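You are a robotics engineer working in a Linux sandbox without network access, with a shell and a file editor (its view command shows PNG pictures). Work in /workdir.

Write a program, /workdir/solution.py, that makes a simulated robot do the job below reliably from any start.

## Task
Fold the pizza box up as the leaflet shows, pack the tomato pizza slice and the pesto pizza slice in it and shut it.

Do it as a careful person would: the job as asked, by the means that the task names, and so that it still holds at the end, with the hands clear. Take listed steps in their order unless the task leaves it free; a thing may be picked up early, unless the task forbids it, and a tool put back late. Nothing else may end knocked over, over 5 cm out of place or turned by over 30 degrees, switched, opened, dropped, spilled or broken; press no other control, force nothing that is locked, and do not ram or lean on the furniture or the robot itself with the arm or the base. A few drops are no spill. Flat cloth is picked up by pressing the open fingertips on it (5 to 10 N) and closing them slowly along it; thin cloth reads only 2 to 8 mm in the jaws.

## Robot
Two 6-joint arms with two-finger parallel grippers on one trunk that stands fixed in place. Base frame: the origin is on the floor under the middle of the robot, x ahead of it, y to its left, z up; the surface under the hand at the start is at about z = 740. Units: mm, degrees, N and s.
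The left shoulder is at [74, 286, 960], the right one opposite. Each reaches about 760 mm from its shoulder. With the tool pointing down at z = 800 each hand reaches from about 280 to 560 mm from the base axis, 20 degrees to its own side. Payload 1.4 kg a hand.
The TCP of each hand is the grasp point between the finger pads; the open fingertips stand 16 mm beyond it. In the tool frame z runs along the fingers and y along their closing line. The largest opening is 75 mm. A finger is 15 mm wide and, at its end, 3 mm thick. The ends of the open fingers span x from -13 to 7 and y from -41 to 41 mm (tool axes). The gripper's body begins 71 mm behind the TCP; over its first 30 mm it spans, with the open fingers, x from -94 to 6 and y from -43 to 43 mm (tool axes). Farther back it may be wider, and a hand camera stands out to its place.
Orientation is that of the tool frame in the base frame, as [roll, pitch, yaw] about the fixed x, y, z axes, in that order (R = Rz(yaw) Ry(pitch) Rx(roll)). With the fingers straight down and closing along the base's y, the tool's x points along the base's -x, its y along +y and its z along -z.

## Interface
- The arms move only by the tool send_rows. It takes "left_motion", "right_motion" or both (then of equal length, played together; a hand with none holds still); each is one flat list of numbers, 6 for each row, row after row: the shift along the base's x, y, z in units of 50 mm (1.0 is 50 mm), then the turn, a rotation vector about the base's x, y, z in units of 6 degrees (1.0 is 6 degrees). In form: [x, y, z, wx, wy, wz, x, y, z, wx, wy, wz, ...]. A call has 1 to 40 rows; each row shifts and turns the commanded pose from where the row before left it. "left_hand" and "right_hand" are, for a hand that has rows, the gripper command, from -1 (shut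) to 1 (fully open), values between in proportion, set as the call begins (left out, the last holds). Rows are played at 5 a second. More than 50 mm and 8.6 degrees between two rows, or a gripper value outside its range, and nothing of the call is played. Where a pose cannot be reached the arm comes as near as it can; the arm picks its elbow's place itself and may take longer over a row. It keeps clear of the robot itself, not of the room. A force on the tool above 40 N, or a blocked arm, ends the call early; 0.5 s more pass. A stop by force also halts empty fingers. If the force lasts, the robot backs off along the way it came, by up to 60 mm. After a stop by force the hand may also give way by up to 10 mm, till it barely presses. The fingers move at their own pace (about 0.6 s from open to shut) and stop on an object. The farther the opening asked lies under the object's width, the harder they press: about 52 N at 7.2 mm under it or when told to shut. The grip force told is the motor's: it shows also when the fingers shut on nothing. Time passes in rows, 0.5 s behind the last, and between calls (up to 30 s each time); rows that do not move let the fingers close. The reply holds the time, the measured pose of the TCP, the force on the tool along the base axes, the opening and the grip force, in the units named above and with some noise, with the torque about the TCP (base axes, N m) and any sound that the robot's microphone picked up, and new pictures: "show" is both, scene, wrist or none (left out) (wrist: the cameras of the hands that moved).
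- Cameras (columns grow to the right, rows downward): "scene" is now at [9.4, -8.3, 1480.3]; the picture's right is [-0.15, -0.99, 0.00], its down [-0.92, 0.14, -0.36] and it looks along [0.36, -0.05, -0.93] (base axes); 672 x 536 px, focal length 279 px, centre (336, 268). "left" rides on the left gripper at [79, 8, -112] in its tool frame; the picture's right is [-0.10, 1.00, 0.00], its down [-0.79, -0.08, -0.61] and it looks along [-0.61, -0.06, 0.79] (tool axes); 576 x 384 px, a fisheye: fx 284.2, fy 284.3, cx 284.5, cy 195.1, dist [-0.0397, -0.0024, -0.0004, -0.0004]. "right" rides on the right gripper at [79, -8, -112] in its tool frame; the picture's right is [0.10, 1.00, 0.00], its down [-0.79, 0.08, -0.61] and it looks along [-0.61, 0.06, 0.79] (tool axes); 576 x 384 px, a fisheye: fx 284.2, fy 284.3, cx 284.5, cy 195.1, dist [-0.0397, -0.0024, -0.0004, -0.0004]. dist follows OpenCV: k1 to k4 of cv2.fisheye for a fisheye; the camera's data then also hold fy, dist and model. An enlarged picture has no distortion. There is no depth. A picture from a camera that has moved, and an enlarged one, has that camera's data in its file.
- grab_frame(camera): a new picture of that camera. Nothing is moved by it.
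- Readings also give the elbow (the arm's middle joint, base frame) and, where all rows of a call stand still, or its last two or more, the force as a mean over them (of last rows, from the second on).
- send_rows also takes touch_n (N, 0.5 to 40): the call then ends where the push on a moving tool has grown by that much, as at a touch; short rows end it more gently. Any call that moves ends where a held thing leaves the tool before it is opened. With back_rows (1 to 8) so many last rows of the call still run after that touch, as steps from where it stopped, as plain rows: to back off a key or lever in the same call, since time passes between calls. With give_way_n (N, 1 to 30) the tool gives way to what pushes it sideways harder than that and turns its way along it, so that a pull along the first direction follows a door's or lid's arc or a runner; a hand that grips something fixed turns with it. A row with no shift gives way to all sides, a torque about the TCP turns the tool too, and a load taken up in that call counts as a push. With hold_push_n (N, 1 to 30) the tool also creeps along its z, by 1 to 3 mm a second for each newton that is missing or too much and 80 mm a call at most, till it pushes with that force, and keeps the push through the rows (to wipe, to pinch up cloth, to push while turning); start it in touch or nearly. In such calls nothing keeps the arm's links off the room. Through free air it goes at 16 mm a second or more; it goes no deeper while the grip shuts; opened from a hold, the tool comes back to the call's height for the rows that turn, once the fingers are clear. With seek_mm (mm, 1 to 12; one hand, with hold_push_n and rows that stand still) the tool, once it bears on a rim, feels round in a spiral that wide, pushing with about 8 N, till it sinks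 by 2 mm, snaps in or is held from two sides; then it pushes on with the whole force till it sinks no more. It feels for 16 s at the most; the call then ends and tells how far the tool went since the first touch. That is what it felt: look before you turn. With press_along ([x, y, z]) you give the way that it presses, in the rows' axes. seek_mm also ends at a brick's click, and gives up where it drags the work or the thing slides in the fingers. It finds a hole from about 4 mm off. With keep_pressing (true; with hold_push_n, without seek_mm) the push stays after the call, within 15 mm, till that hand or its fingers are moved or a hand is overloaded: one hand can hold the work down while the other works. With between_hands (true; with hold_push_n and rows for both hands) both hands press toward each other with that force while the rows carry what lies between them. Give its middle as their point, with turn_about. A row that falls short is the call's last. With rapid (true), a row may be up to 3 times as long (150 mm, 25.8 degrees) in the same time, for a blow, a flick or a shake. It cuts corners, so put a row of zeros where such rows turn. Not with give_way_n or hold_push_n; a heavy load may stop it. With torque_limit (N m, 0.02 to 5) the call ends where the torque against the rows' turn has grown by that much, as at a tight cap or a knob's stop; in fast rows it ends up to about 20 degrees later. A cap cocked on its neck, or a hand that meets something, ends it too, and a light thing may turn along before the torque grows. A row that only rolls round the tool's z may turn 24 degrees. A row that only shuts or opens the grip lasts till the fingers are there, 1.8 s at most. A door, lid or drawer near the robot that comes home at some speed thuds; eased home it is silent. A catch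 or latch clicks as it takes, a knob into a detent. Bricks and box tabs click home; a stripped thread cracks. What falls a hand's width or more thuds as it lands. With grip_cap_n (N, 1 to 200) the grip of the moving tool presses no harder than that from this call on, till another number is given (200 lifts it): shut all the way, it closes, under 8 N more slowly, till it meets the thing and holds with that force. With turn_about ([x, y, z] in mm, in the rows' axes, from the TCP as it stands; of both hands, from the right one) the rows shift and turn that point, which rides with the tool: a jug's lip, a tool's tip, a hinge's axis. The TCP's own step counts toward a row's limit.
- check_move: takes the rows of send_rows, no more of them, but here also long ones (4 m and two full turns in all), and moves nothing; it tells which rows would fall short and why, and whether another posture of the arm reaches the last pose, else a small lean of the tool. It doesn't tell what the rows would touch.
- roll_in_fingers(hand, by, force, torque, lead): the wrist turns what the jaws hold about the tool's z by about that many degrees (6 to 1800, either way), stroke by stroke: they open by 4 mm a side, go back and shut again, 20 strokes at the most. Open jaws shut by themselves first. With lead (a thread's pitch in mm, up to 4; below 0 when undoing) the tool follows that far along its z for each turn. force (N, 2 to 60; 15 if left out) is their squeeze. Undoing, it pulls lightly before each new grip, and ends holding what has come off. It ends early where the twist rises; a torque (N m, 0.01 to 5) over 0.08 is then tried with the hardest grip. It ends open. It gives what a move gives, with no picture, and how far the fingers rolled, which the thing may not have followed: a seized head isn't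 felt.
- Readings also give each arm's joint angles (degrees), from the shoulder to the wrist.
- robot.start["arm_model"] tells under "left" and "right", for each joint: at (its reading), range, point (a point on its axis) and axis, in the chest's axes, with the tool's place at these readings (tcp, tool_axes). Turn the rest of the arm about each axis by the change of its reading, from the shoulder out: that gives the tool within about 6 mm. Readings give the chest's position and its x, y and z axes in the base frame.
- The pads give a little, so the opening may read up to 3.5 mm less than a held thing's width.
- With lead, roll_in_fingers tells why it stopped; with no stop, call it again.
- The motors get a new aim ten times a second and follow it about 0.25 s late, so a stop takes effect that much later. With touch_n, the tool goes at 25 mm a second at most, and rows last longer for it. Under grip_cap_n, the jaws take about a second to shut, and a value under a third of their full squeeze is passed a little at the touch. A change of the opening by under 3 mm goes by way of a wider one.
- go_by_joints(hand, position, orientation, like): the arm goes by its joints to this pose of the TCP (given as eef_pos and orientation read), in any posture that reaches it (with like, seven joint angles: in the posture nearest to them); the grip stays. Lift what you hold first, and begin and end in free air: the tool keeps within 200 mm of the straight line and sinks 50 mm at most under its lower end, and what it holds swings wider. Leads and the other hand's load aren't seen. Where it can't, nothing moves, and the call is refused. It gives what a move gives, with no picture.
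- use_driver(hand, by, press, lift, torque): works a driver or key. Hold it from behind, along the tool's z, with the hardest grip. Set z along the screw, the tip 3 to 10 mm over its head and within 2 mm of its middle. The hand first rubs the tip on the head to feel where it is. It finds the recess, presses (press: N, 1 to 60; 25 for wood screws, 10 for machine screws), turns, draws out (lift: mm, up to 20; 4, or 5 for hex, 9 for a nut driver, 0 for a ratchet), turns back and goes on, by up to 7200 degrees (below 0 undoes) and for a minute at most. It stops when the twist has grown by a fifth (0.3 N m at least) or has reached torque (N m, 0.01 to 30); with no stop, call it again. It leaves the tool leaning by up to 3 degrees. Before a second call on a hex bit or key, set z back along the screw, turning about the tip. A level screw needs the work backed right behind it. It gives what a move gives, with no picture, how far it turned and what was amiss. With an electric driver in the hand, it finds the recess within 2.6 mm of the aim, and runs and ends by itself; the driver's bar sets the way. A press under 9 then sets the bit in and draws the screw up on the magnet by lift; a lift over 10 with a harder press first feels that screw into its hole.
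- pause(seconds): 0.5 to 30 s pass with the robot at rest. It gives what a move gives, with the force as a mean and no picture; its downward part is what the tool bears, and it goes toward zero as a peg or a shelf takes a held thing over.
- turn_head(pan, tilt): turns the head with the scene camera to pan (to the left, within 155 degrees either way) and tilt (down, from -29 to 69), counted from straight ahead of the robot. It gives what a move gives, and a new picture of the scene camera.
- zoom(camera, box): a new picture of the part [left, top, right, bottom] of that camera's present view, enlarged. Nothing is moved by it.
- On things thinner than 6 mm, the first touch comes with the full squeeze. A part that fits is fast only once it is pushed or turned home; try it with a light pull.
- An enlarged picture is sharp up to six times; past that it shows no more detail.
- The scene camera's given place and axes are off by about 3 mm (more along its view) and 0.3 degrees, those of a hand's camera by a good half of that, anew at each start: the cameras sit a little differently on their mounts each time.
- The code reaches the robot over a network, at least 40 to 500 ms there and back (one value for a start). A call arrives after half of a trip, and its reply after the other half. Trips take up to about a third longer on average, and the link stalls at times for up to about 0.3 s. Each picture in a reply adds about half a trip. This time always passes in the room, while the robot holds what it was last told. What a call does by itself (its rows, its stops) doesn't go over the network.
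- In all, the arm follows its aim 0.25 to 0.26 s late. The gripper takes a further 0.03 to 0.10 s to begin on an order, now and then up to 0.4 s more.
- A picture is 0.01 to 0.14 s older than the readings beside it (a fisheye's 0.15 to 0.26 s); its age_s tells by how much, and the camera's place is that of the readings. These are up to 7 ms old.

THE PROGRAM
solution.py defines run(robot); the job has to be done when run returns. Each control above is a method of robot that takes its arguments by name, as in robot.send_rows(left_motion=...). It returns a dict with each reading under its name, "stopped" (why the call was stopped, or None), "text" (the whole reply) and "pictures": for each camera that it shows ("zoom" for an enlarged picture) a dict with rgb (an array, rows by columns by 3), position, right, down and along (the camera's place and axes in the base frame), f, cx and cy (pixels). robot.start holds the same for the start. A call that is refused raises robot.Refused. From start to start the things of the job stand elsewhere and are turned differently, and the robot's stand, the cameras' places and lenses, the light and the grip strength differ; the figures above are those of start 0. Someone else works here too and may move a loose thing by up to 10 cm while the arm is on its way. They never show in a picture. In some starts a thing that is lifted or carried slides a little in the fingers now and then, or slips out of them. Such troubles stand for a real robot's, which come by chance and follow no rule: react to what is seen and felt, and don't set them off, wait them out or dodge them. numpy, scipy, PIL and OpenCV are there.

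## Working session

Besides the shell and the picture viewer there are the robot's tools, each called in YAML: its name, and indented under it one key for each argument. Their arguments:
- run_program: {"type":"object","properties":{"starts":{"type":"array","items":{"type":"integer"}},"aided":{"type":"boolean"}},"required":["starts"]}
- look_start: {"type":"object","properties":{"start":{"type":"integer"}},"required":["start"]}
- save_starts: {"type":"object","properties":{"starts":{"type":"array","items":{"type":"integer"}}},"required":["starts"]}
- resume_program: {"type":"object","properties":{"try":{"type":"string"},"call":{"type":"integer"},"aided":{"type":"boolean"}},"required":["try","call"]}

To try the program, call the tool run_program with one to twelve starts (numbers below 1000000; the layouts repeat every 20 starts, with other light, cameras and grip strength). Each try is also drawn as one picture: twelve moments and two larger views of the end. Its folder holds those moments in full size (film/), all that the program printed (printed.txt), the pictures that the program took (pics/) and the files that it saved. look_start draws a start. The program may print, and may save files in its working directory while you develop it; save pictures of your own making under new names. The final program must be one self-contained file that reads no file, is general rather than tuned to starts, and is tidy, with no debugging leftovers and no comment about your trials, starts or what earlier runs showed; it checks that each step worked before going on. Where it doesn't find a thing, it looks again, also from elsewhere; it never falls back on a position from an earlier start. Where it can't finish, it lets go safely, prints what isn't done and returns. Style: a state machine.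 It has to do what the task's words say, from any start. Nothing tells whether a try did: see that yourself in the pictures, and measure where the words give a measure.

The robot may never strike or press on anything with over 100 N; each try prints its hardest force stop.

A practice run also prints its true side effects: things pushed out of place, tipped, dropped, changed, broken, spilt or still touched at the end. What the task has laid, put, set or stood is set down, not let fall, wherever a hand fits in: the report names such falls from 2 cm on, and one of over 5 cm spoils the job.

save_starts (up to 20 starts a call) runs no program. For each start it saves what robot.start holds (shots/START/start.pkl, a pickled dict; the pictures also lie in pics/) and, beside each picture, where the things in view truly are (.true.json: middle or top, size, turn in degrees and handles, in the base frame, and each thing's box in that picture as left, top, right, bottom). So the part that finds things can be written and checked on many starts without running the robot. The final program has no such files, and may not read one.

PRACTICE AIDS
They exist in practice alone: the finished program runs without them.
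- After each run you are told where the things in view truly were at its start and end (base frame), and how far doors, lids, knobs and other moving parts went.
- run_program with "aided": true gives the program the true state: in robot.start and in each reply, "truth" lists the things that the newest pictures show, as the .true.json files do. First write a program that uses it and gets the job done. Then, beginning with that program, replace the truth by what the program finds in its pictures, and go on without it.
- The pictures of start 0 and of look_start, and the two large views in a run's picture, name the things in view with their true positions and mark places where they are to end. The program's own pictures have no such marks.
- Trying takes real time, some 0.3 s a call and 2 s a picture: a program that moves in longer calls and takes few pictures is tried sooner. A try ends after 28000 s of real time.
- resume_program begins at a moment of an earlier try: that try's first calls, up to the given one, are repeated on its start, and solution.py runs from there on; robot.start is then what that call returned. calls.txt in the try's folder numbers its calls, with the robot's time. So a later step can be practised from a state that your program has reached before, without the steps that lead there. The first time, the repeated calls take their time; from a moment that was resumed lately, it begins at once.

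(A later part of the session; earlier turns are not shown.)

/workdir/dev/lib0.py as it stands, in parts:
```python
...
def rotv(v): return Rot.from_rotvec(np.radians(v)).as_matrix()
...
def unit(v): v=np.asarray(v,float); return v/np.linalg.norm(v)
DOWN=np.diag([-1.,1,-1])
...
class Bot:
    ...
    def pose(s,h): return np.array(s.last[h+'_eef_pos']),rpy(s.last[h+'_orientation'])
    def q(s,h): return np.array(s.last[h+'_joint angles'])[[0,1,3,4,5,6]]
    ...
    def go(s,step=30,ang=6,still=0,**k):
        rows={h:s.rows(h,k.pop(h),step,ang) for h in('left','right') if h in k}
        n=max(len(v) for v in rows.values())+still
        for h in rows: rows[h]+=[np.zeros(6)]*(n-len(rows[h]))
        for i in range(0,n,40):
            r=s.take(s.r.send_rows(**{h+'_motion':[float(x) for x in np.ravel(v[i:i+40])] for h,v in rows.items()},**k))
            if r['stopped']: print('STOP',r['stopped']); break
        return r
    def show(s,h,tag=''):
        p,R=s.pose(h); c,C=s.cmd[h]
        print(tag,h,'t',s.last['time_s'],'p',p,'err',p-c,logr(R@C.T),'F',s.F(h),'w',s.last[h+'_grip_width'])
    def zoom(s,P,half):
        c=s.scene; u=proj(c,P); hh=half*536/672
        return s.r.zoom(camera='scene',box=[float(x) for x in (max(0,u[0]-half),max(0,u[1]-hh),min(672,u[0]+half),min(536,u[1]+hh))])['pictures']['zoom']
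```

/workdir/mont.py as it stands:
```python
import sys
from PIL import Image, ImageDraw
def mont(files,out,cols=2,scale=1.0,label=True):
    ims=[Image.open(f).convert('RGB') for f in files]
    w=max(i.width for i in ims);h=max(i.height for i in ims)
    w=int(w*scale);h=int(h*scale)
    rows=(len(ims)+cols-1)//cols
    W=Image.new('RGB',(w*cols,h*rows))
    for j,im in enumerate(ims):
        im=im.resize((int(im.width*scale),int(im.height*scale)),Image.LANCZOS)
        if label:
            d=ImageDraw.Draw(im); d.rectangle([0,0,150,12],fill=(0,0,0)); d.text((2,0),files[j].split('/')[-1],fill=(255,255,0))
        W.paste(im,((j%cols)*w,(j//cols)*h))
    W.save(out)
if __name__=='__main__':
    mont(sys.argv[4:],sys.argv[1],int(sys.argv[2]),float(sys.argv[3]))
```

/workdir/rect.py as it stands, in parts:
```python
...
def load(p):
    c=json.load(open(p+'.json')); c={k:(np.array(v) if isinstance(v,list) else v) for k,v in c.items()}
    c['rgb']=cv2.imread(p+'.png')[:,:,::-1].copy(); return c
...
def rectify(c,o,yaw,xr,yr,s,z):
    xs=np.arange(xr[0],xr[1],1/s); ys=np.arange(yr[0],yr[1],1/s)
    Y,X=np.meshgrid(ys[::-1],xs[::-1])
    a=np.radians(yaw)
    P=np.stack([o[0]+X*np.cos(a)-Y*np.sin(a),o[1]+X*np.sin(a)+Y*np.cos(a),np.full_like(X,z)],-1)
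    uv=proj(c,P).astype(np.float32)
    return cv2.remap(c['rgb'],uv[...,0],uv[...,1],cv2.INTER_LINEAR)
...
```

View /tmp/a.png

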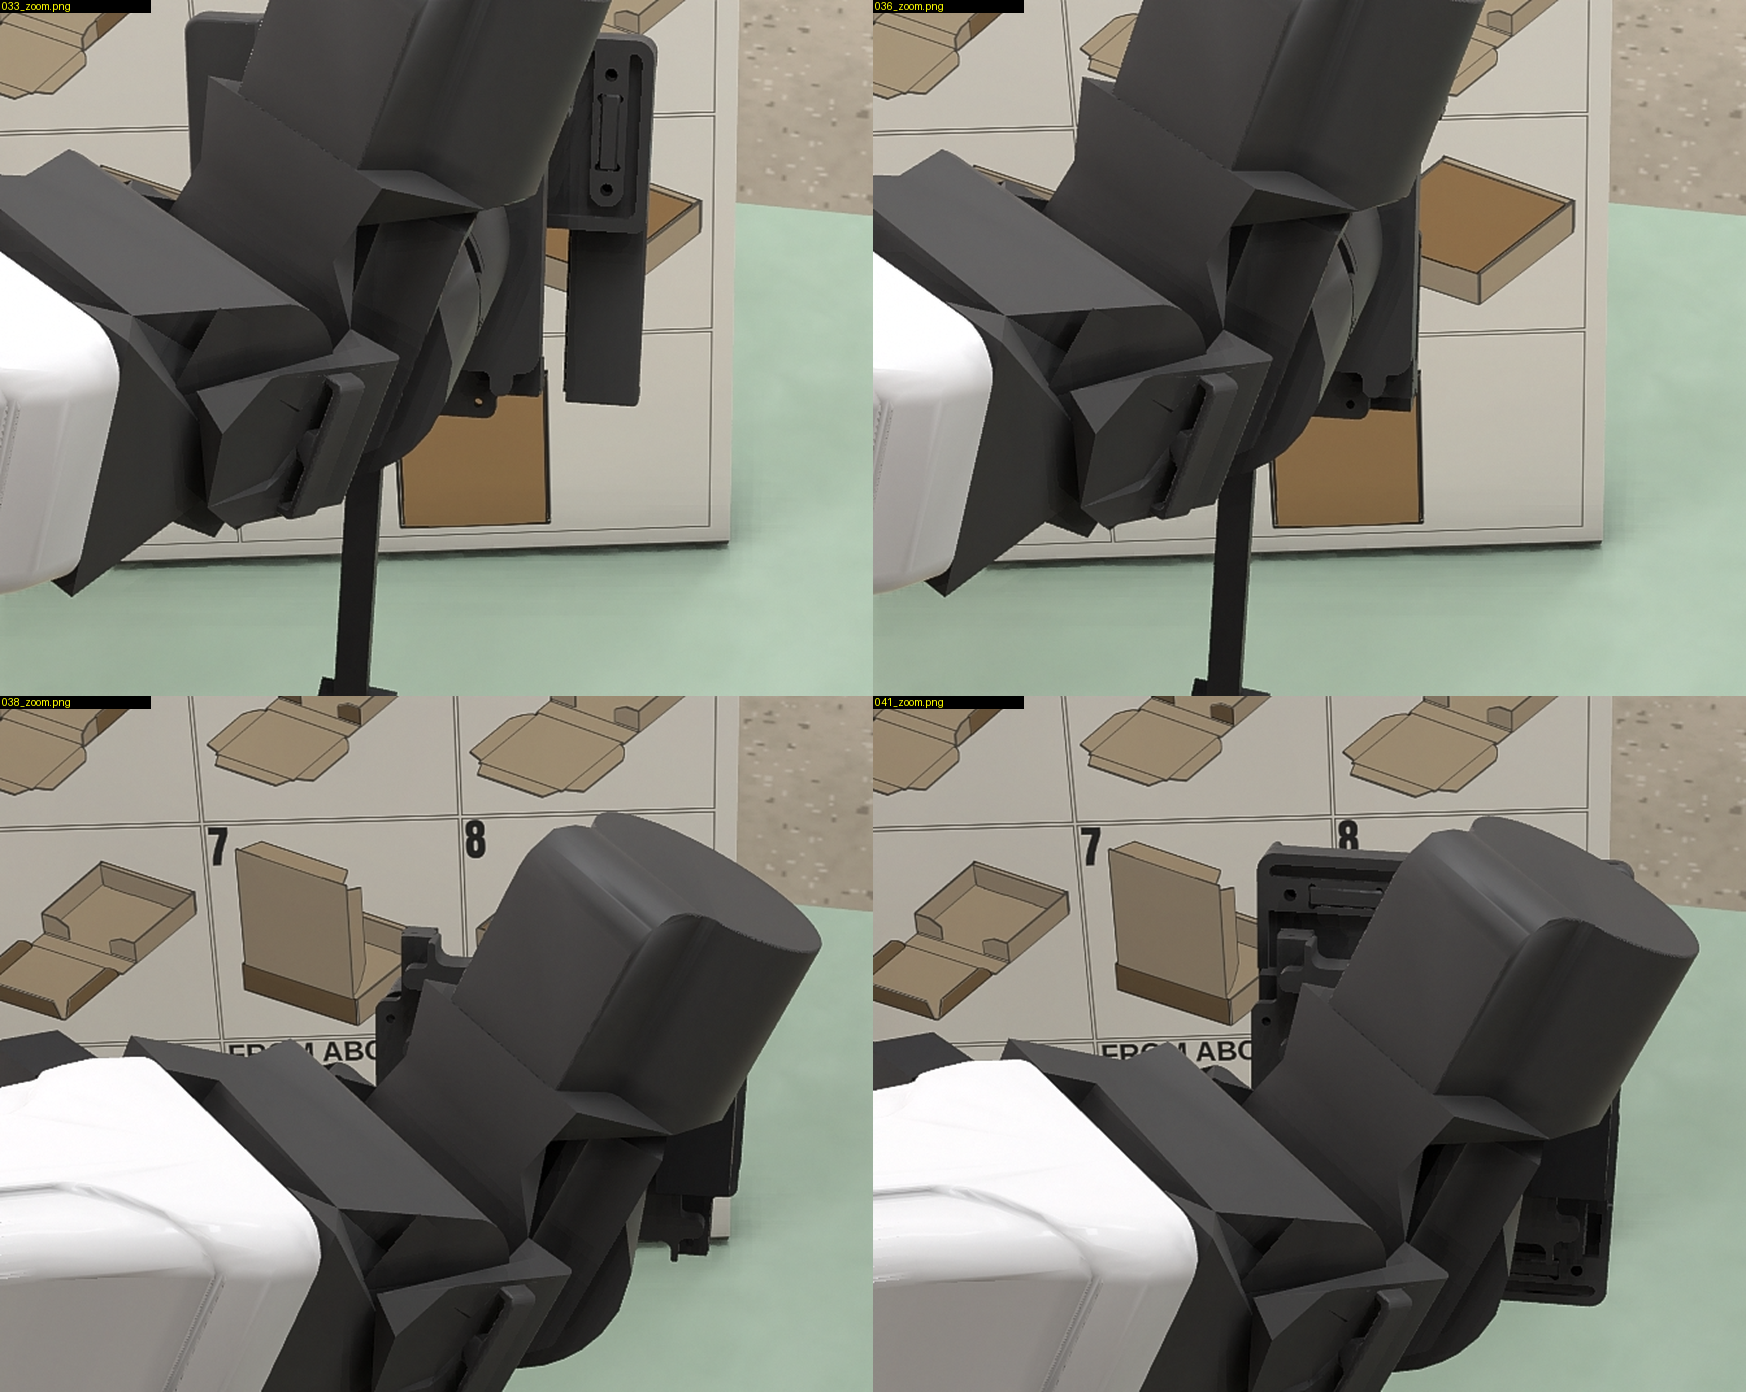

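View /tmp/b.png

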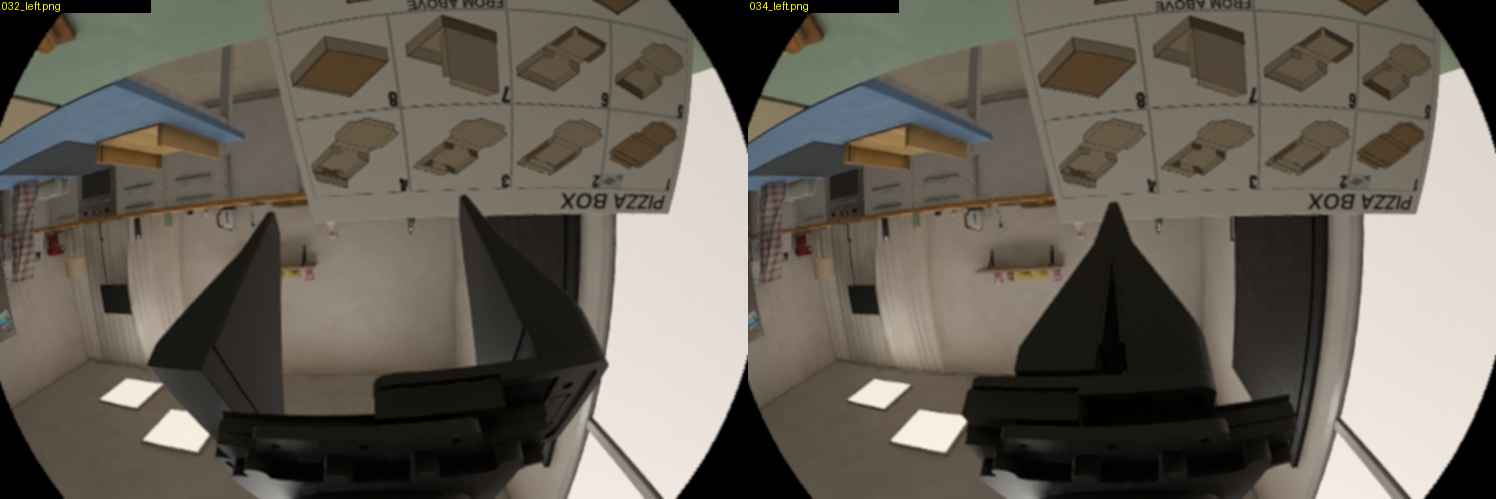

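```bash
cd /workdir; cat >> dev/lib0.py <<'EOF'
_log=open('log.txt','w')
def print(*a):
    _log.write(' '.join(str(x) for x in a)+'\n'); _log.flush()
def frame(z,x):
    z=unit(z); x=np.asarray(x,float); x=unit(x-z*(x@z)); return np.stack([x,np.cross(z,x),z],1)
EOF
cat > dev/e1.py <<'EOF'
def run(robot):
    b=Bot(robot); b.scene=robot.start['pictures']['scene']
    h='left'
    p=np.array([330,-40,1050.]); v=unit(p-b.scene['position']); z=unit(np.array([0,-1,0])-v*(v@[0,-1,0]))
    R0=frame(z,v)
    for R,g in ((R0,1),(R0,-1),(R0@rotv([0,0,90]),-1),(R0@rotv([0,0,45]),1)):
        b.go(left=[(p,R)],left_hand=g,still=3); b.show(h); print(b.q(h))
        b.zoom(np.array(p)-R[:,2]*60,75)
        print(b.last['left_eef_pos'],b.last['left_orientation'])
EOF
cat dev/lib0.py dev/e1.py > solution.py
```

```text
(no output)
```

run_program:
  starts: [6]

```text
start 6: the program ran to its end; ended at 17 s after 8 calls; force stops 0; side effects: none; picture: runs/004_start6/film.png
truly, at the start (base frame, mm): pizza box middle [356.0, 120.0, 741.0], turned 1.0 degrees; tomato pizza slice middle [458.0, -245.0, 763.0], turned -113.0 degrees; pizza box inside top [356.0, 122.0, 743.0], turned 1.0 degrees; pesto pizza slice middle [547.0, -290.0, 763.0], turned -120.0 degrees; pizza box lid flap middle [352.0, 421.0, 741.0], turned to 0.0 degrees (shut 90.0, open 0.0); pizza box lid middle [353.0, 326.0, 741.0], turned to 0.0 degrees (shut 90.0, open 0.0); pizza box right lid wing middle [444.0, 330.0, 741.0], turned to 0.0 degrees (shut 90.0, open 0.0); pizza box left lid wing middle [262.0, 327.0, 741.0], turned to 0.0 degrees (shut 90.0, open 0.0); slim beaker middle [400.0, -790.0, 796.0], turned -90.0 degrees; pizza box back wall middle [354.0, 226.0,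 741.0], turned to -0.0 degrees (shut 90.0, open 0.0); pizza box right back ear middle [454.0, 226.0, 741.0], turned to 0.0 degrees (shut 90.0, open 0.0); beaker ring middle [256.0, -839.0, 748.0], turned -82.0 degrees; pizza box left back ear middle [255.0, 223.0, 741.0], turned to 0.0 degrees (shut 90.0, open 0.0); spacer tube middle [430.0, -900.0, 790.0], turned -90.0 degrees; leaflet middle [656.0, 231.0, 873.0], turned -80.0 degrees; serving board middle [502.0, -267.0, 746.0], turned -116.0 degrees
truly, at the end (base frame, mm): pizza box middle [356.0, 120.0, 741.0], turned 1.0 degrees; tomato pizza slice middle [458.0, -245.0, 763.0], turned -113.0 degrees; pizza box inside top [356.0, 122.0, 743.0], turned 1.0 degrees; pesto pizza slice middle [547.0, -290.0, 763.0], turned -120.0 degrees; slim beaker middle [400.0, -790.0, 796.0], turned -90.0 degrees; pizza box inner wall middle [358.0, -28.0, 741.0], turned to 0.0 degrees (shut 90.0, open 0.0); pizza box wall top middle [358.0, -7.0, 741.0], turned to 0.0 degrees (shut 90.0, open 0.0); pizza box front wall middle [358.0, 15.0, 741.0], turned to -0.0 degrees (shut 90.0, open 0.0); pizza box left front ear middle [258.0, 13.0, 741.0], turned to 0.0 degrees (shut 90.0, open 0.0); pizza box right front ear middle [457.0, 16.0, 741.0], turned to 0.0 degrees (shut 90.0, open 0.0); beaker ring middle [256.0, -839.0, 748.0], turned -82.0 degrees; pizza box left side middle [256.0, 119.0, 741.0], turned to 0.0 degrees (shut 90.0, open 0.0); pizza box right side middle [456.0, 122.0, 741.0], turned to 0.0 degrees (shut 90.0, open 0.0); spacer tube middle [430.0, -900.0, 790.0], turned -90.0 degrees; pizza box back wall middle [354.0, 226.0, 741.0], turned to -0.0 degrees (shut 90.0, open 0.0); pizza box left back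 ear middle [255.0, 223.0, 741.0], turned to 0.0 degrees (shut 90.0, open 0.0)
truly, parts that move: pizza box lid flap turns from 90 (shut) to 0 (open) degrees: 0 at the start, 0 to 0 on the way, 0 at the end; pizza box lid turns from 90 (shut) to 0 (open) degrees: 0 at the start, 0 to 0 on the way, 0 at the end; pizza box right lid wing turns from 90 (shut) to 0 (open) degrees: 0 at the start, 0 to 0 on the way, 0 at the end; pizza box left lid wing turns from 90 (shut) to 0 (open) degrees: 0 at the start, 0 to 0 on the way, 0 at the end; pizza box back wall turns from 90 (shut) to 0 (open) degrees: -0 at the start, -0 to -0 on the way, -0 at the end; pizza box right back ear turns from 90 (shut) to 0 (open) degrees: 0 at the start, 0 to 0 on the way, 0 at the end; pizza box left back ear turns from 90 (shut) to 0 (open) degrees: 0 at the start, 0 to 0 on the way, 0 at the end; pizza box inner wall turns from 90 (shut) to 0 (open) degrees: 0 at the start, 0 to 0 on the way, 0 at the end
```

```bash
cd /workdir; R=$(ls -d runs/* | tail -1); cat $R/log.txt; P=$R/pics; python3 mont.py /tmp/a.png 2 1.1 $P/*zoom.png
```

```text
 left t 6.3 p [ 330.2  -38.2 1049.4] err [ 0.2  1.8 -0.6] [0.2 0.4 0.5] F [-0.5 -0.1  1.1] w 74.9
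[ 33.7   3.4 139.7 -60.9  31.5 -27.7]
[330.2, -38.2, 1049.4] [82.8, 55.4, -8.4]
 left t 8.5 p [ 330.4  -38.5 1051.6] err [0.4 1.5 1.6] [-0.3 -0.1  0.3] F [-0.4 -0.6 -1. ] w 0.0
[ 33.7   3.5 139.7 -62.   31.4 -27.4]
[330.4, -38.5, 1051.6] [82.1, 54.9, -9.1]
 left t 13.1 p [ 328.8  -40.1 1049. ] err [-1.2 -0.1 -1. ] [-0.2  0.7 -0.2] F [ 0.4 -0.6 -0.2] w 0.0
[  35.8   15.6  146.2  -80.1   32.9 -117. ]
[328.8, -40.1, 1049.0] [84.6, -33.9, -0.1]
 left t 16.4 p [ 329.9  -39.7 1048.7] err [-0.1  0.3 -1.3] [ 0.2 -0.2  0.2] F [-0.3  0.7  0. ] w 74.8
[ 36.1   6.  145.6 -68.9  33.5 -73.9]
[329.9, -39.7, 1048.7] [85.9, 10.0, -3.5]
```

View /tmp/a.png

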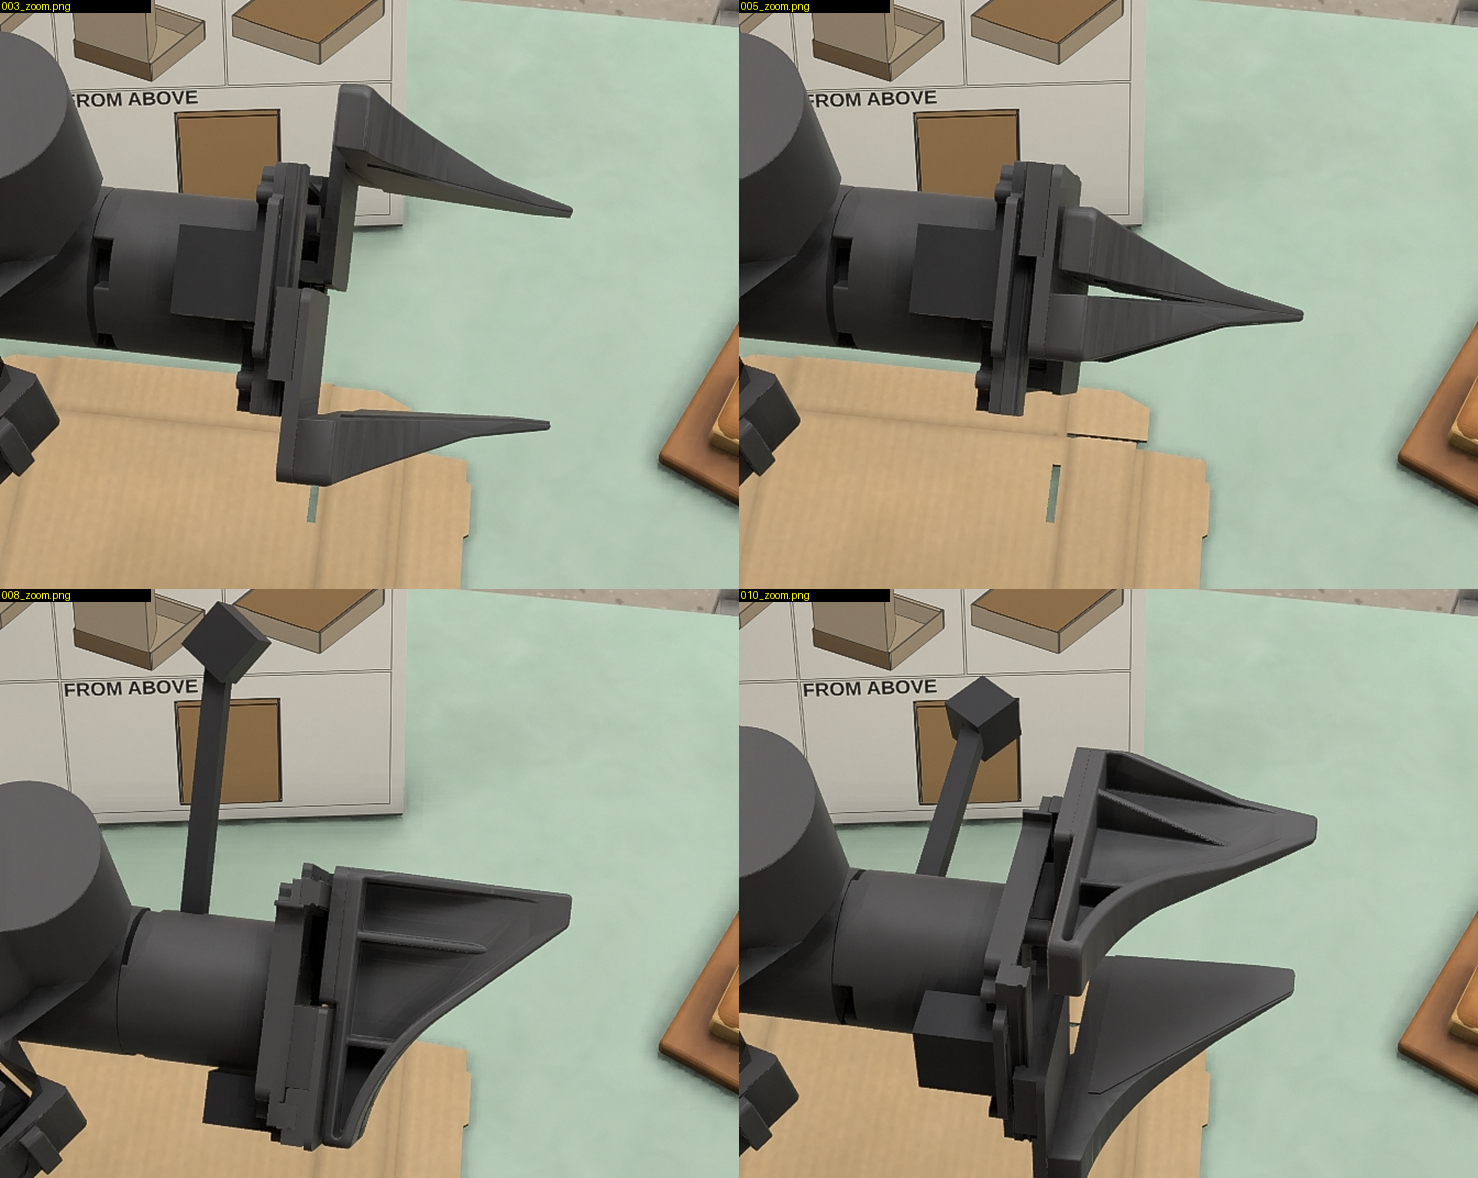

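```bash
cd /workdir; cat > dev/map.py <<'EOF'
import sys; sys.path.insert(0,'/workdir')
from rect import *
ims=[]
for i in range(20):
    c=load(f'shots/{i}/pics/000_scene')
    s=0.36
    a=rectify(c,(0,0),0,(-50,950),(-550,800),s,740)[:,:,::-1].copy()
    px=lambda x,y:(int((800-y)*s),int((950-x)*s))
    for x in range(0,900,100):
        for y in range(-500,800,100): cv2.circle(a,px(x,y),2 if y else 3,(0,0,255) if x%300==0 else (255,0,0),-1)
    for y in(300,-300): cv2.circle(a,px(60,y),int(500*s),(0,255,255),1)
    cv2.putText(a,str(i),(5,25),0,0.9,(0,0,255),2)
    ims.append(a)
cv2.imwrite('/tmp/a.png',np.vstack([np.hstack(ims[r*4:r*4+4]) for r in range(5)]))
EOF
python3 dev/map.py
```

```text
(no output)
```

View /tmp/a.png

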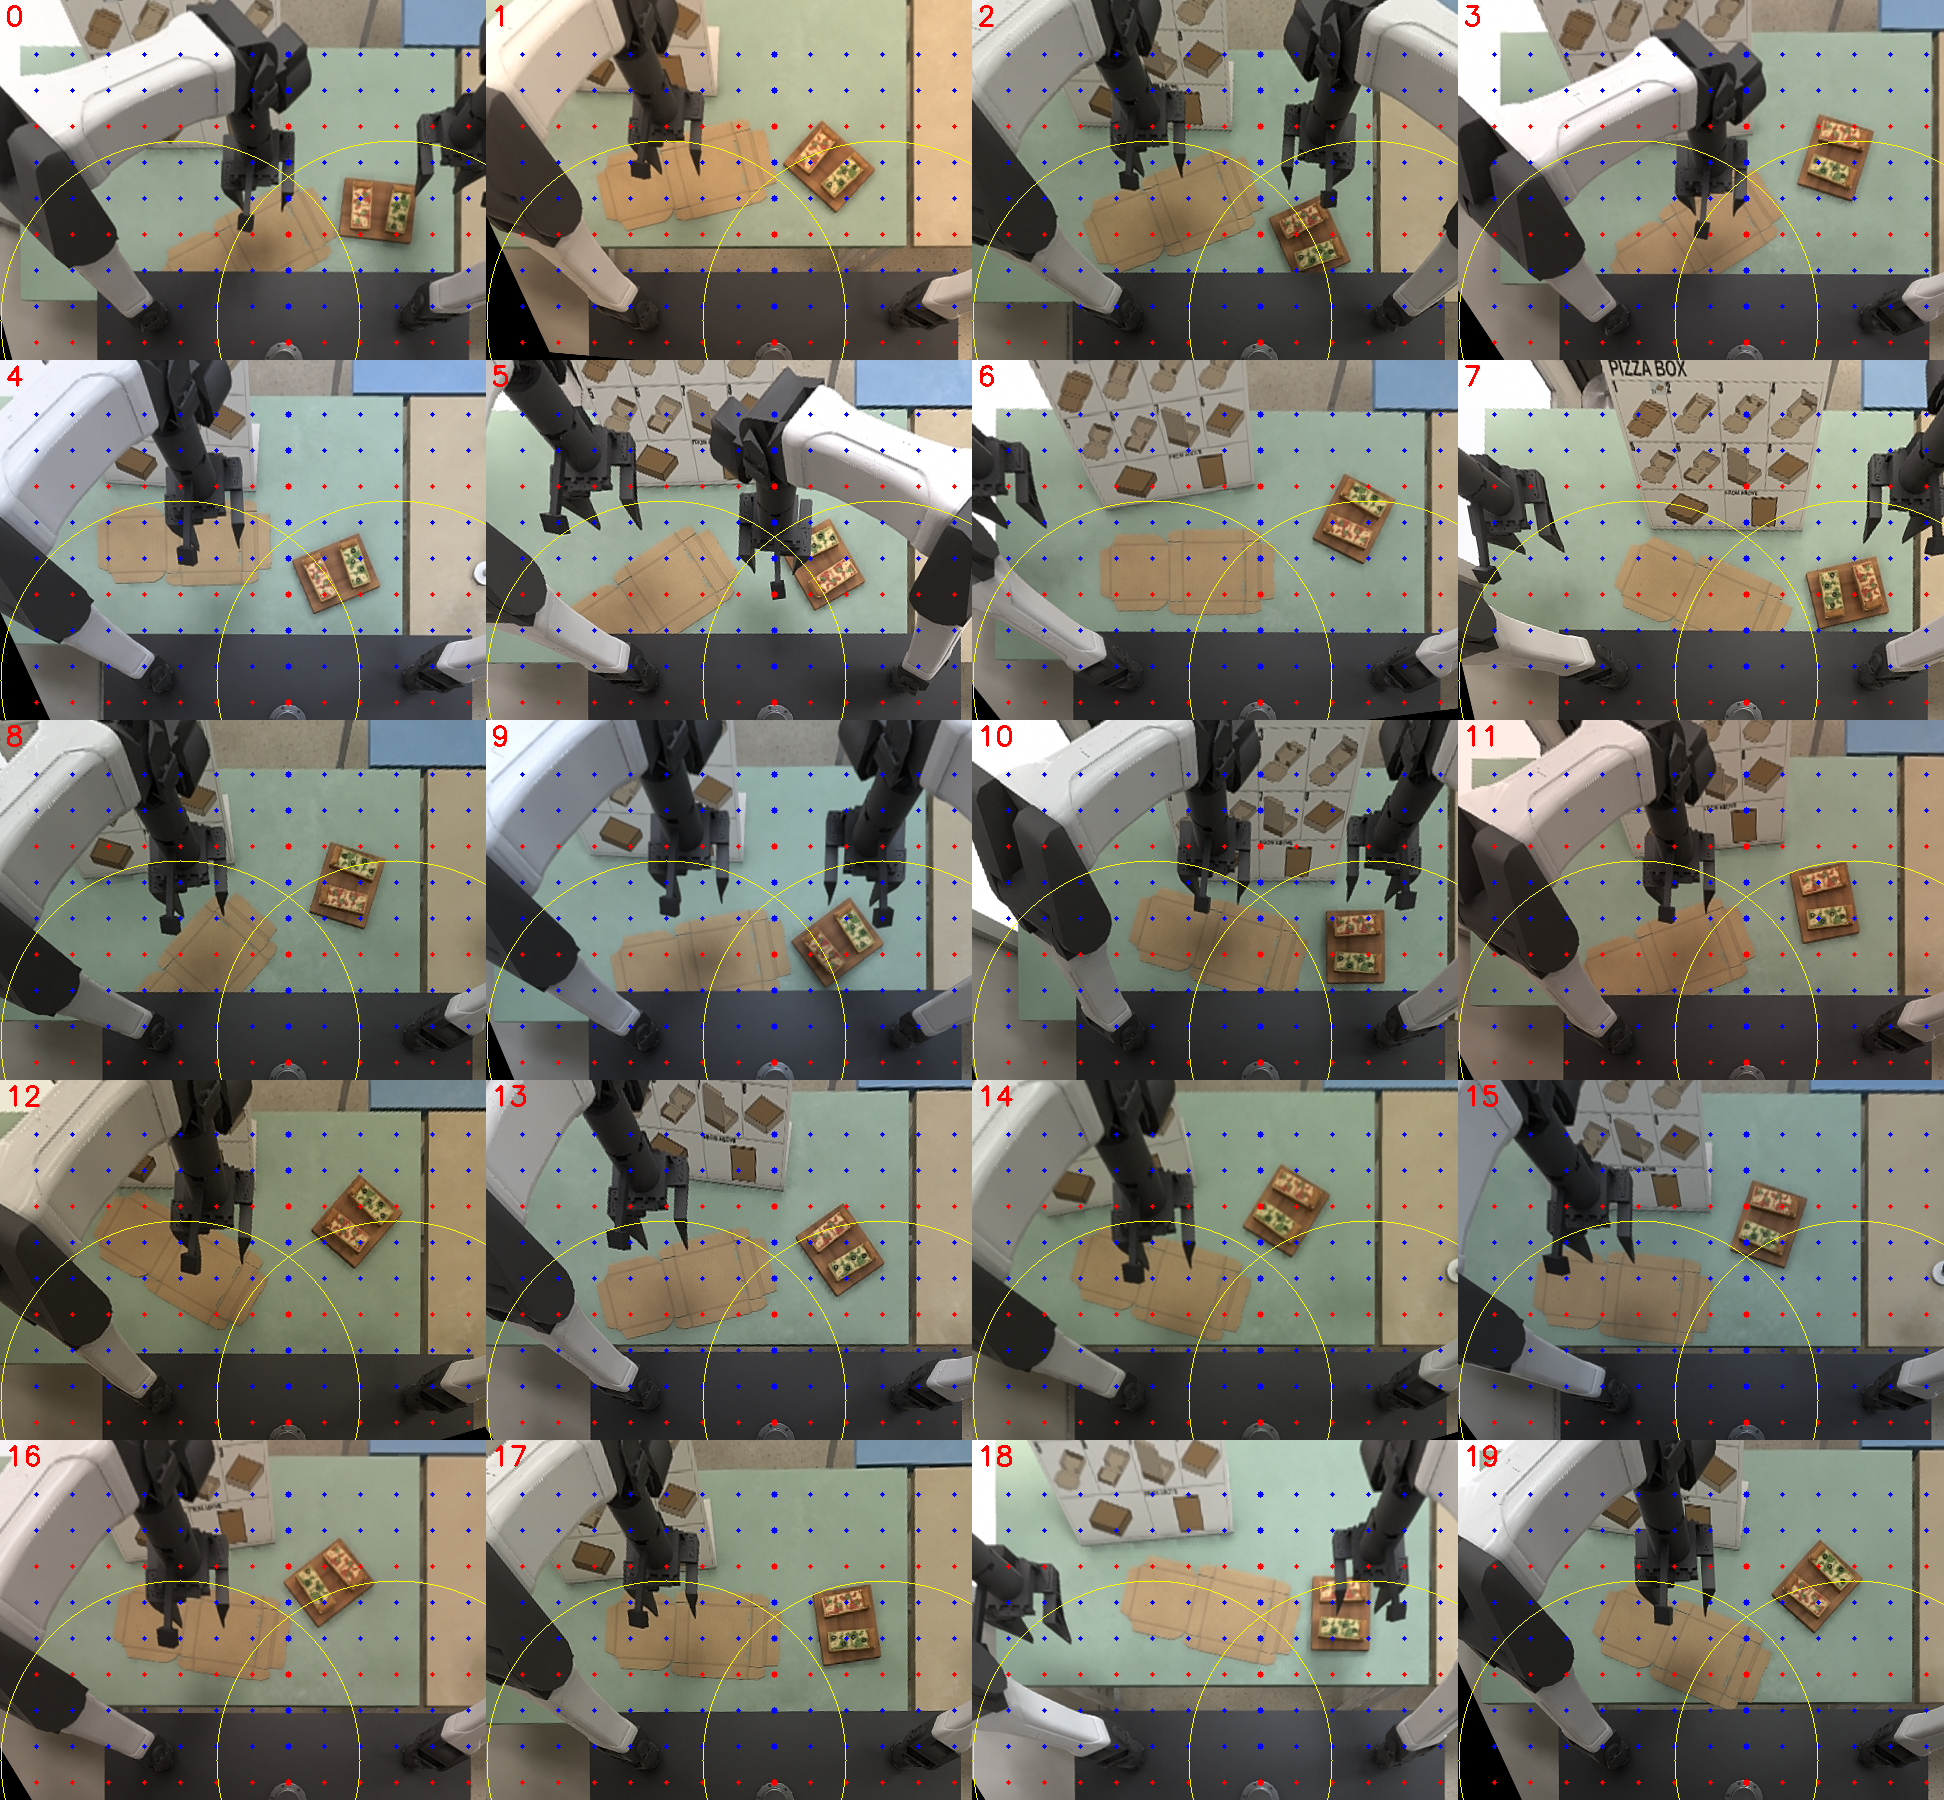

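```bash
cd /workdir; cat >> dev/lib0.py <<'EOF'
def truth(r): return {t['name'].replace('pizza box ','').replace('pizza box','box'):t for t in r.get('truth',[])}
def angles(r):
    T=truth(r); b=T.get('box',{})
    return str((b.get('centre'),b.get('yaw'),b.get('tilt')))+' '+', '.join('%s %d'%(n,t['now']) for n,t in sorted(T.items()) if 'now' in t and abs(t['now'])>0.5)
def touch(b,h,d,n=3,dist=30,step=3):
    p,R=b.cmd[h]; e=p-b.pose(h)[0]
    r=b.go(**{h:[(p+unit(d)*dist,R)]},step=step,touch_n=n)
    if r['stopped']: b.cmd[h]=(b.pose(h)[0],R)
    b.show(h,'touch'); return r
TIP=np.array([0,0,16.])
EOF
cat > dev/e1.py <<'EOF'
def run(robot):
    b=Bot(robot); b.scene=robot.start['pictures']['scene']
    o=np.array([356,120,740.]); B=rotv([0,0,1.0]); W=lambda *v:o+B@np.array(v,float)
    Rr=rotv([0,0,55])@rotv([0,-25,0])@DOWN
    b.go(right=[([330,-200,930],Rr),(W(-30,-50,60)-Rr@TIP,Rr),(W(-30,-50,20)-Rr@TIP,Rr)],right_hand=-1); b.show('right'); print(b.q('right'))
    r=touch(b,'right',[0,0,-1],4); print(r['text'][:300])
    b.go(right=[b.cmd['right']]); b.show('right')
    for i in range(3):
        b.go(right=[(b.cmd['right'][0]+[0,0,-2],Rr)]); b.show('right')
    Rl=B@DOWN
    b.go(left=[(W(118+18,20,150),Rl),(W(118+18,20,20)-Rl@TIP,Rl)],left_hand=-1); b.show('left'); print(b.q('left'))
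    touch(b,'left',[0,0,-1],3)
    b.go(left=[b.cmd['left']],show='wrist'); b.show('left')
    for i in range(7):
        b.go(left=[(b.cmd['left'][0]+B@[-3,0,0],Rl)]); b.show('left')
    r=b.go(left=[b.cmd['left']],show='both'); print(angles(r))
    p0=b.cmd['left'][0]
    for a in (10,20,30,45,60,75,90,105,120):
        t=np.radians(a)
        r=b.go(left=[(p0+B@[-37*(1-np.cos(t)),0,37*np.sin(min(t,0.6))],Rl)],step=3,show='both'); b.show('left',a); print(angles(r))
    r=b.go(left=[(b.cmd['left'][0]+B@[50,0,0],Rl),(b.cmd['left'][0]+B@[50,0,80],Rl)],step=10,show='both'); print(angles(r))
    robot.pause(seconds=10); print(angles(robot.grab_frame(camera='scene')))
EOF
cat dev/lib0.py dev/e1.py > solution.py
```

```text
(no output)
```

run_program:
  starts: [6]
  aided: true

```text
start 6: the program ran to its end; ended at 55 s after 29 calls; force stops 0; side effects: pizza is still touched; picture: runs/005_start6/film.png
truly, at the start (base frame, mm): pizza box middle [356.0, 120.0, 741.0], turned 1.0 degrees; tomato pizza slice middle [458.0, -245.0, 763.0], turned -113.0 degrees; pizza box inside top [356.0, 122.0, 743.0], turned 1.0 degrees; pesto pizza slice middle [547.0, -290.0, 763.0], turned -120.0 degrees; pizza box lid flap middle [352.0, 421.0, 741.0], turned to 0.0 degrees (shut 90.0, open 0.0); pizza box lid middle [353.0, 326.0, 741.0], turned to 0.0 degrees (shut 90.0, open 0.0); pizza box right lid wing middle [444.0, 330.0, 741.0], turned to 0.0 degrees (shut 90.0, open 0.0); pizza box left lid wing middle [262.0, 327.0, 741.0], turned to 0.0 degrees (shut 90.0, open 0.0); slim beaker middle [400.0, -790.0, 796.0], turned -90.0 degrees; pizza box back wall middle [354.0, 226.0, 741.0], turned to -0.0 degrees (shut 90.0, open 0.0);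 pizza box right back ear middle [454.0, 226.0, 741.0], turned to 0.0 degrees (shut 90.0, open 0.0); beaker ring middle [256.0, -839.0, 748.0], turned -82.0 degrees; pizza box left back ear middle [255.0, 223.0, 741.0], turned to 0.0 degrees (shut 90.0, open 0.0); spacer tube middle [430.0, -900.0, 790.0], turned -90.0 degrees; leaflet middle [656.0, 231.0, 873.0], turned -80.0 degrees; serving board middle [502.0, -267.0, 746.0], turned -116.0 degrees
truly, at the end (base frame, mm): pizza box middle [356.0, 121.0, 741.0], turned 1.0 degrees; tomato pizza slice middle [458.0, -245.0, 763.0], turned -113.0 degrees; pizza box inside top [356.0, 122.0, 743.0], turned 1.0 degrees; pesto pizza slice middle [547.0, -290.0, 763.0], turned -120.0 degrees; pizza box front wall middle [358.0, 15.0, 741.0], turned to 0.0 degrees (shut 90.0, open 0.0); pizza box wall top middle [358.0, -6.0, 741.0], turned to -0.0 degrees (shut 90.0, open 0.0); pizza box left front ear middle [258.0, 13.0, 742.0], turned to 0.0 degrees (shut 90.0, open 0.0); pizza box inner wall middle [358.0, -28.0, 741.0], turned to -0.0 degrees (shut 90.0, open 0.0); pizza box left side middle [256.0, 119.0, 741.0], turned to 0.0 degrees (shut 90.0, open 0.0); pizza box right side middle [456.0, 122.0, 741.0], turned to 0.0 degrees (shut 90.0, open 0.0); pizza box right front ear middle [458.0, 16.0, 741.0], turned to 0.0 degrees (shut 90.0, open 0.0); pizza box right back ear middle [454.0, 227.0, 741.0], turned to 0.0 degrees (shut 90.0, open 0.0); pizza box back wall middle [355.0, 226.0, 741.0], turned to -0.0 degrees (shut 90.0, open 0.0); pizza box left back ear middle [255.0, 224.0, 742.0], turned to 0.0 degrees (shut 90.0, open 0.0); leaflet middle [656.0, 231.0, 873.0], turned -80.0 degrees; pizza box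 right lid wing middle [444.0, 330.0, 741.0], turned to 0.0 degrees (shut 90.0, open 0.0)
truly, parts that move: pizza box lid flap turns from 90 (shut) to 0 (open) degrees: 0 at the start, 0 to 0 on the way, 0 at the end; pizza box lid turns from 90 (shut) to 0 (open) degrees: 0 at the start, 0 to 0 on the way, -0 at the end; pizza box right lid wing turns from 90 (shut) to 0 (open) degrees: 0 at the start, 0 to 0 on the way, 0 at the end; pizza box left lid wing turns from 90 (shut) to 0 (open) degrees: 0 at the start, 0 to 0 on the way, 0 at the end; pizza box back wall turns from 90 (shut) to 0 (open) degrees: -0 at the start, -0 to -0 on the way, -0 at the end; pizza box right back ear turns from 90 (shut) to 0 (open) degrees: 0 at the start, 0 to 0 on the way, 0 at the end; pizza box left back ear turns from 90 (shut) to 0 (open) degrees: 0 at the start, 0 to 0 on the way, 0 at the end; pizza box front wall turns from 90 (shut) to 0 (open) degrees: -0 at the start, -0 to -0 on the way, 0 at the end
```

```bash
cd /workdir; R=$(ls -d runs/* | tail -1); cat $R/log.txt; P=$R/pics; python3 mont.py /tmp/a.png 3 0.9 $(ls $P/*left.png | tail -n +2)
```

```text
 right t 5.7 p [323.4  65.6 778.6] err [0.4 1.7 4.1] [ 0.6 -0.2  0.3] F [-1.3 -0.8  0.4] w 0.3
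[ 54.   38.7 102.1  13.7  89.3  -1. ]
STOP stopped in row 7 (right hand): the force on the tool changed by as much as was asked; the commanded pose now lies on the row's line, as far along as the tool got
touch right t 7.8 p [323.5  65.7 766.4] err [0. 0. 0.] [ 0.6 -0.3  0.2] F [ 1.2  1.7 -1.1] w 0.3
time_s: 7.8
left_eef_pos: [360.5, 475.3, 953.1]
left_orientation: [179.1, 0.3, -179.9]
left_wrist_force: [-0.6, -0.2, 0.6]
left_moment: [-0.02, 0.0, -0.01]
left_grip_width: 74.9
left_grasp_force: 0.0
left_joint angles: [-26.7, 25.0, 0.0, 80.0, 74.4, 90.7, -26.6]
left_elbow: [179.5, 358.0, 1197.7]
ri
 right t 8.7 p [323.7  65.5 766.2] err [ 0.2 -0.2 -0.2] [ 0.6 -0.3  0.2] F [0.2 0.  0.3] w 0.3
 right t 9.8 p [323.1  65.7 766.3] err [-0.4  0.   1.9] [ 0.5 -0.3  0.2] F [ 0.4  1.4 -0.5] w 0.3
 right t 10.7 p [323.   65.3 765.8] err [-0.5 -0.4  3.4] [ 0.5 -0.2  0.2] F [0.3 0.  1. ] w 0.3
 right t 11.7 p [324.5  64.3 765.6] err [ 1.  -1.4  5.2] [ 0.5 -0.1  0.1] F [-0.4 -0.9  2.1] w 0.3
 left t 15.8 p [492.3 143.7 779. ] err [0.7 1.3 3. ] [ 0.1 -0.3 -0.1] F [-3.8  0.9  0.7] w 0.1
[18.2 63.  54.6 62.2 90.2 19.1]
STOP stopped in row 7 (left hand): the force on the tool changed by as much as was asked; the commanded pose now lies on the row's line, as far along as the tool got
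touch left t 17.8 p [491.4 144.  763.7] err [0. 0. 0.] [ 0.3  0.1 -0.1] F [-0.6 -0.1  0.1] w 0.1
 left t 18.7 p [491.4 143.5 763.6] err [ 0.  -0.5 -0.1] [ 0.3  0.1 -0.1] F [ 0.2  0.3 -0.5] w 0.1
 left t 19.8 p [487.4 144.1 761.1] err [-1.   0.2 -2.6] [ 0.4  0.4 -0.1] F [ 2.1 -1.4 -1.2] w 0.1
 left t 20.7 p [484.7 144.3 761.8] err [-0.7  0.4 -1.9] [ 0.4  0.4 -0.1] F [1.9 0.1 0.1] w 0.1
 left t 21.6 p [481.9 143.8 761.1] err [-0.5 -0.  -2.6] [ 0.4  0.4 -0.1] F [ 1.8 -1.  -0.4] w 0.1
 left t 22.5 p [479.  143.9 761.8] err [-0.4  0.1 -1.9] [ 0.4  0.4 -0.1] F [ 2.  -1.2  0.1] w 0.1
 left t 23.5 p [475.5 143.9 761.5] err [-0.9  0.2 -2.2] [ 0.4  0.5 -0.1] F [ 1.  -0.4 -0.5] w 0.1
 left t 24.4 p [472.8 143.8 762. ] err [-0.6  0.1 -1.7] [ 0.4  0.4 -0.1] F [ 1.2 -0.5 -0.4] w 0.1
 left t 25.3 p [469.9 143.8 761.9] err [-0.5  0.2 -1.8] [ 0.4  0.5 -0.1] F [ 2.1 -0.7 -0.1] w 0.1
([356.0, 121.0, 741.0], 1.0, 0) 
10 left t 27.8 p [468.7 144.  765.8] err [-1.1  0.4 -4.3] [ 0.4  0.4 -0.1] F [ 1.3  0.3 -0.7] w 0.1
([356.0, 121.0, 741.0], 1.0, 0) 
20 left t 29.3 p [469.4 143.2 772.9] err [ 1.2 -0.4 -3.5] [ 0.2  0.  -0.1] F [ 0.6 -0.3  0.4] w 0.1
([356.0, 121.0, 741.0], 1.0, 0) 
30 left t 30.8 p [466.8 143.6 779.7] err [ 1.4  0.1 -2.5] [ 0.2  0.  -0.1] F [ 1.7 -0.1  0. ] w 0.1
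([356.0, 121.0, 741.0], 1.0, 0) 
45 left t 32.4 p [459.4 143.7 782.8] err [-0.2  0.3 -1.8] [ 0.4  0.4 -0. ] F [0.7 0.6 0.5] w 0.1
([356.0, 121.0, 741.0], 1.0, 0) 
60 left t 33.9 p [451.3 143.9 782.1] err [-0.6  0.6 -2.5] [ 0.4  0.4 -0.1] F [ 1.5  0.1 -0.1] w 0.1
([356.0, 121.0, 741.0], 1.0, 0) 
75 left t 35.4 p [441.5 143.4 783.6] err [-1.5  0.2 -1. ] [ 0.4  0.4 -0.1] F [ 0.8 -0.4  0.7] w 0.1
([356.0, 121.0, 741.0], 1.0, 0) 
90 left t 37.1 p [432.6 143.3 782.4] err [-0.8  0.3 -2.2] [ 0.4  0.4 -0.1] F [ 0.9 -0.7 -1.1] w 0.1
([356.0, 121.0, 741.0], 1.0, 0) 
105 left t 38.9 p [423.3 142.9 782.9] err [-0.5  0.1 -1.7] [ 0.4  0.4 -0. ] F [ 1.1  0.4 -0.2] w 0.1
([356.0, 121.0, 741.0], 1.0, 0) 
120 left t 40.4 p [414.2 143.2 783.5] err [-0.7  0.5 -1.1] [ 0.4  0.4 -0.1] F [ 0.1 -0.2 -0.2] w 0.1
([356.0, 121.0, 741.0], 1.0, 0) 
([356.0, 121.0, 741.0], 1.0, 0) 
([356.0, 121.0, 741.0], 1.0, 0) 
```

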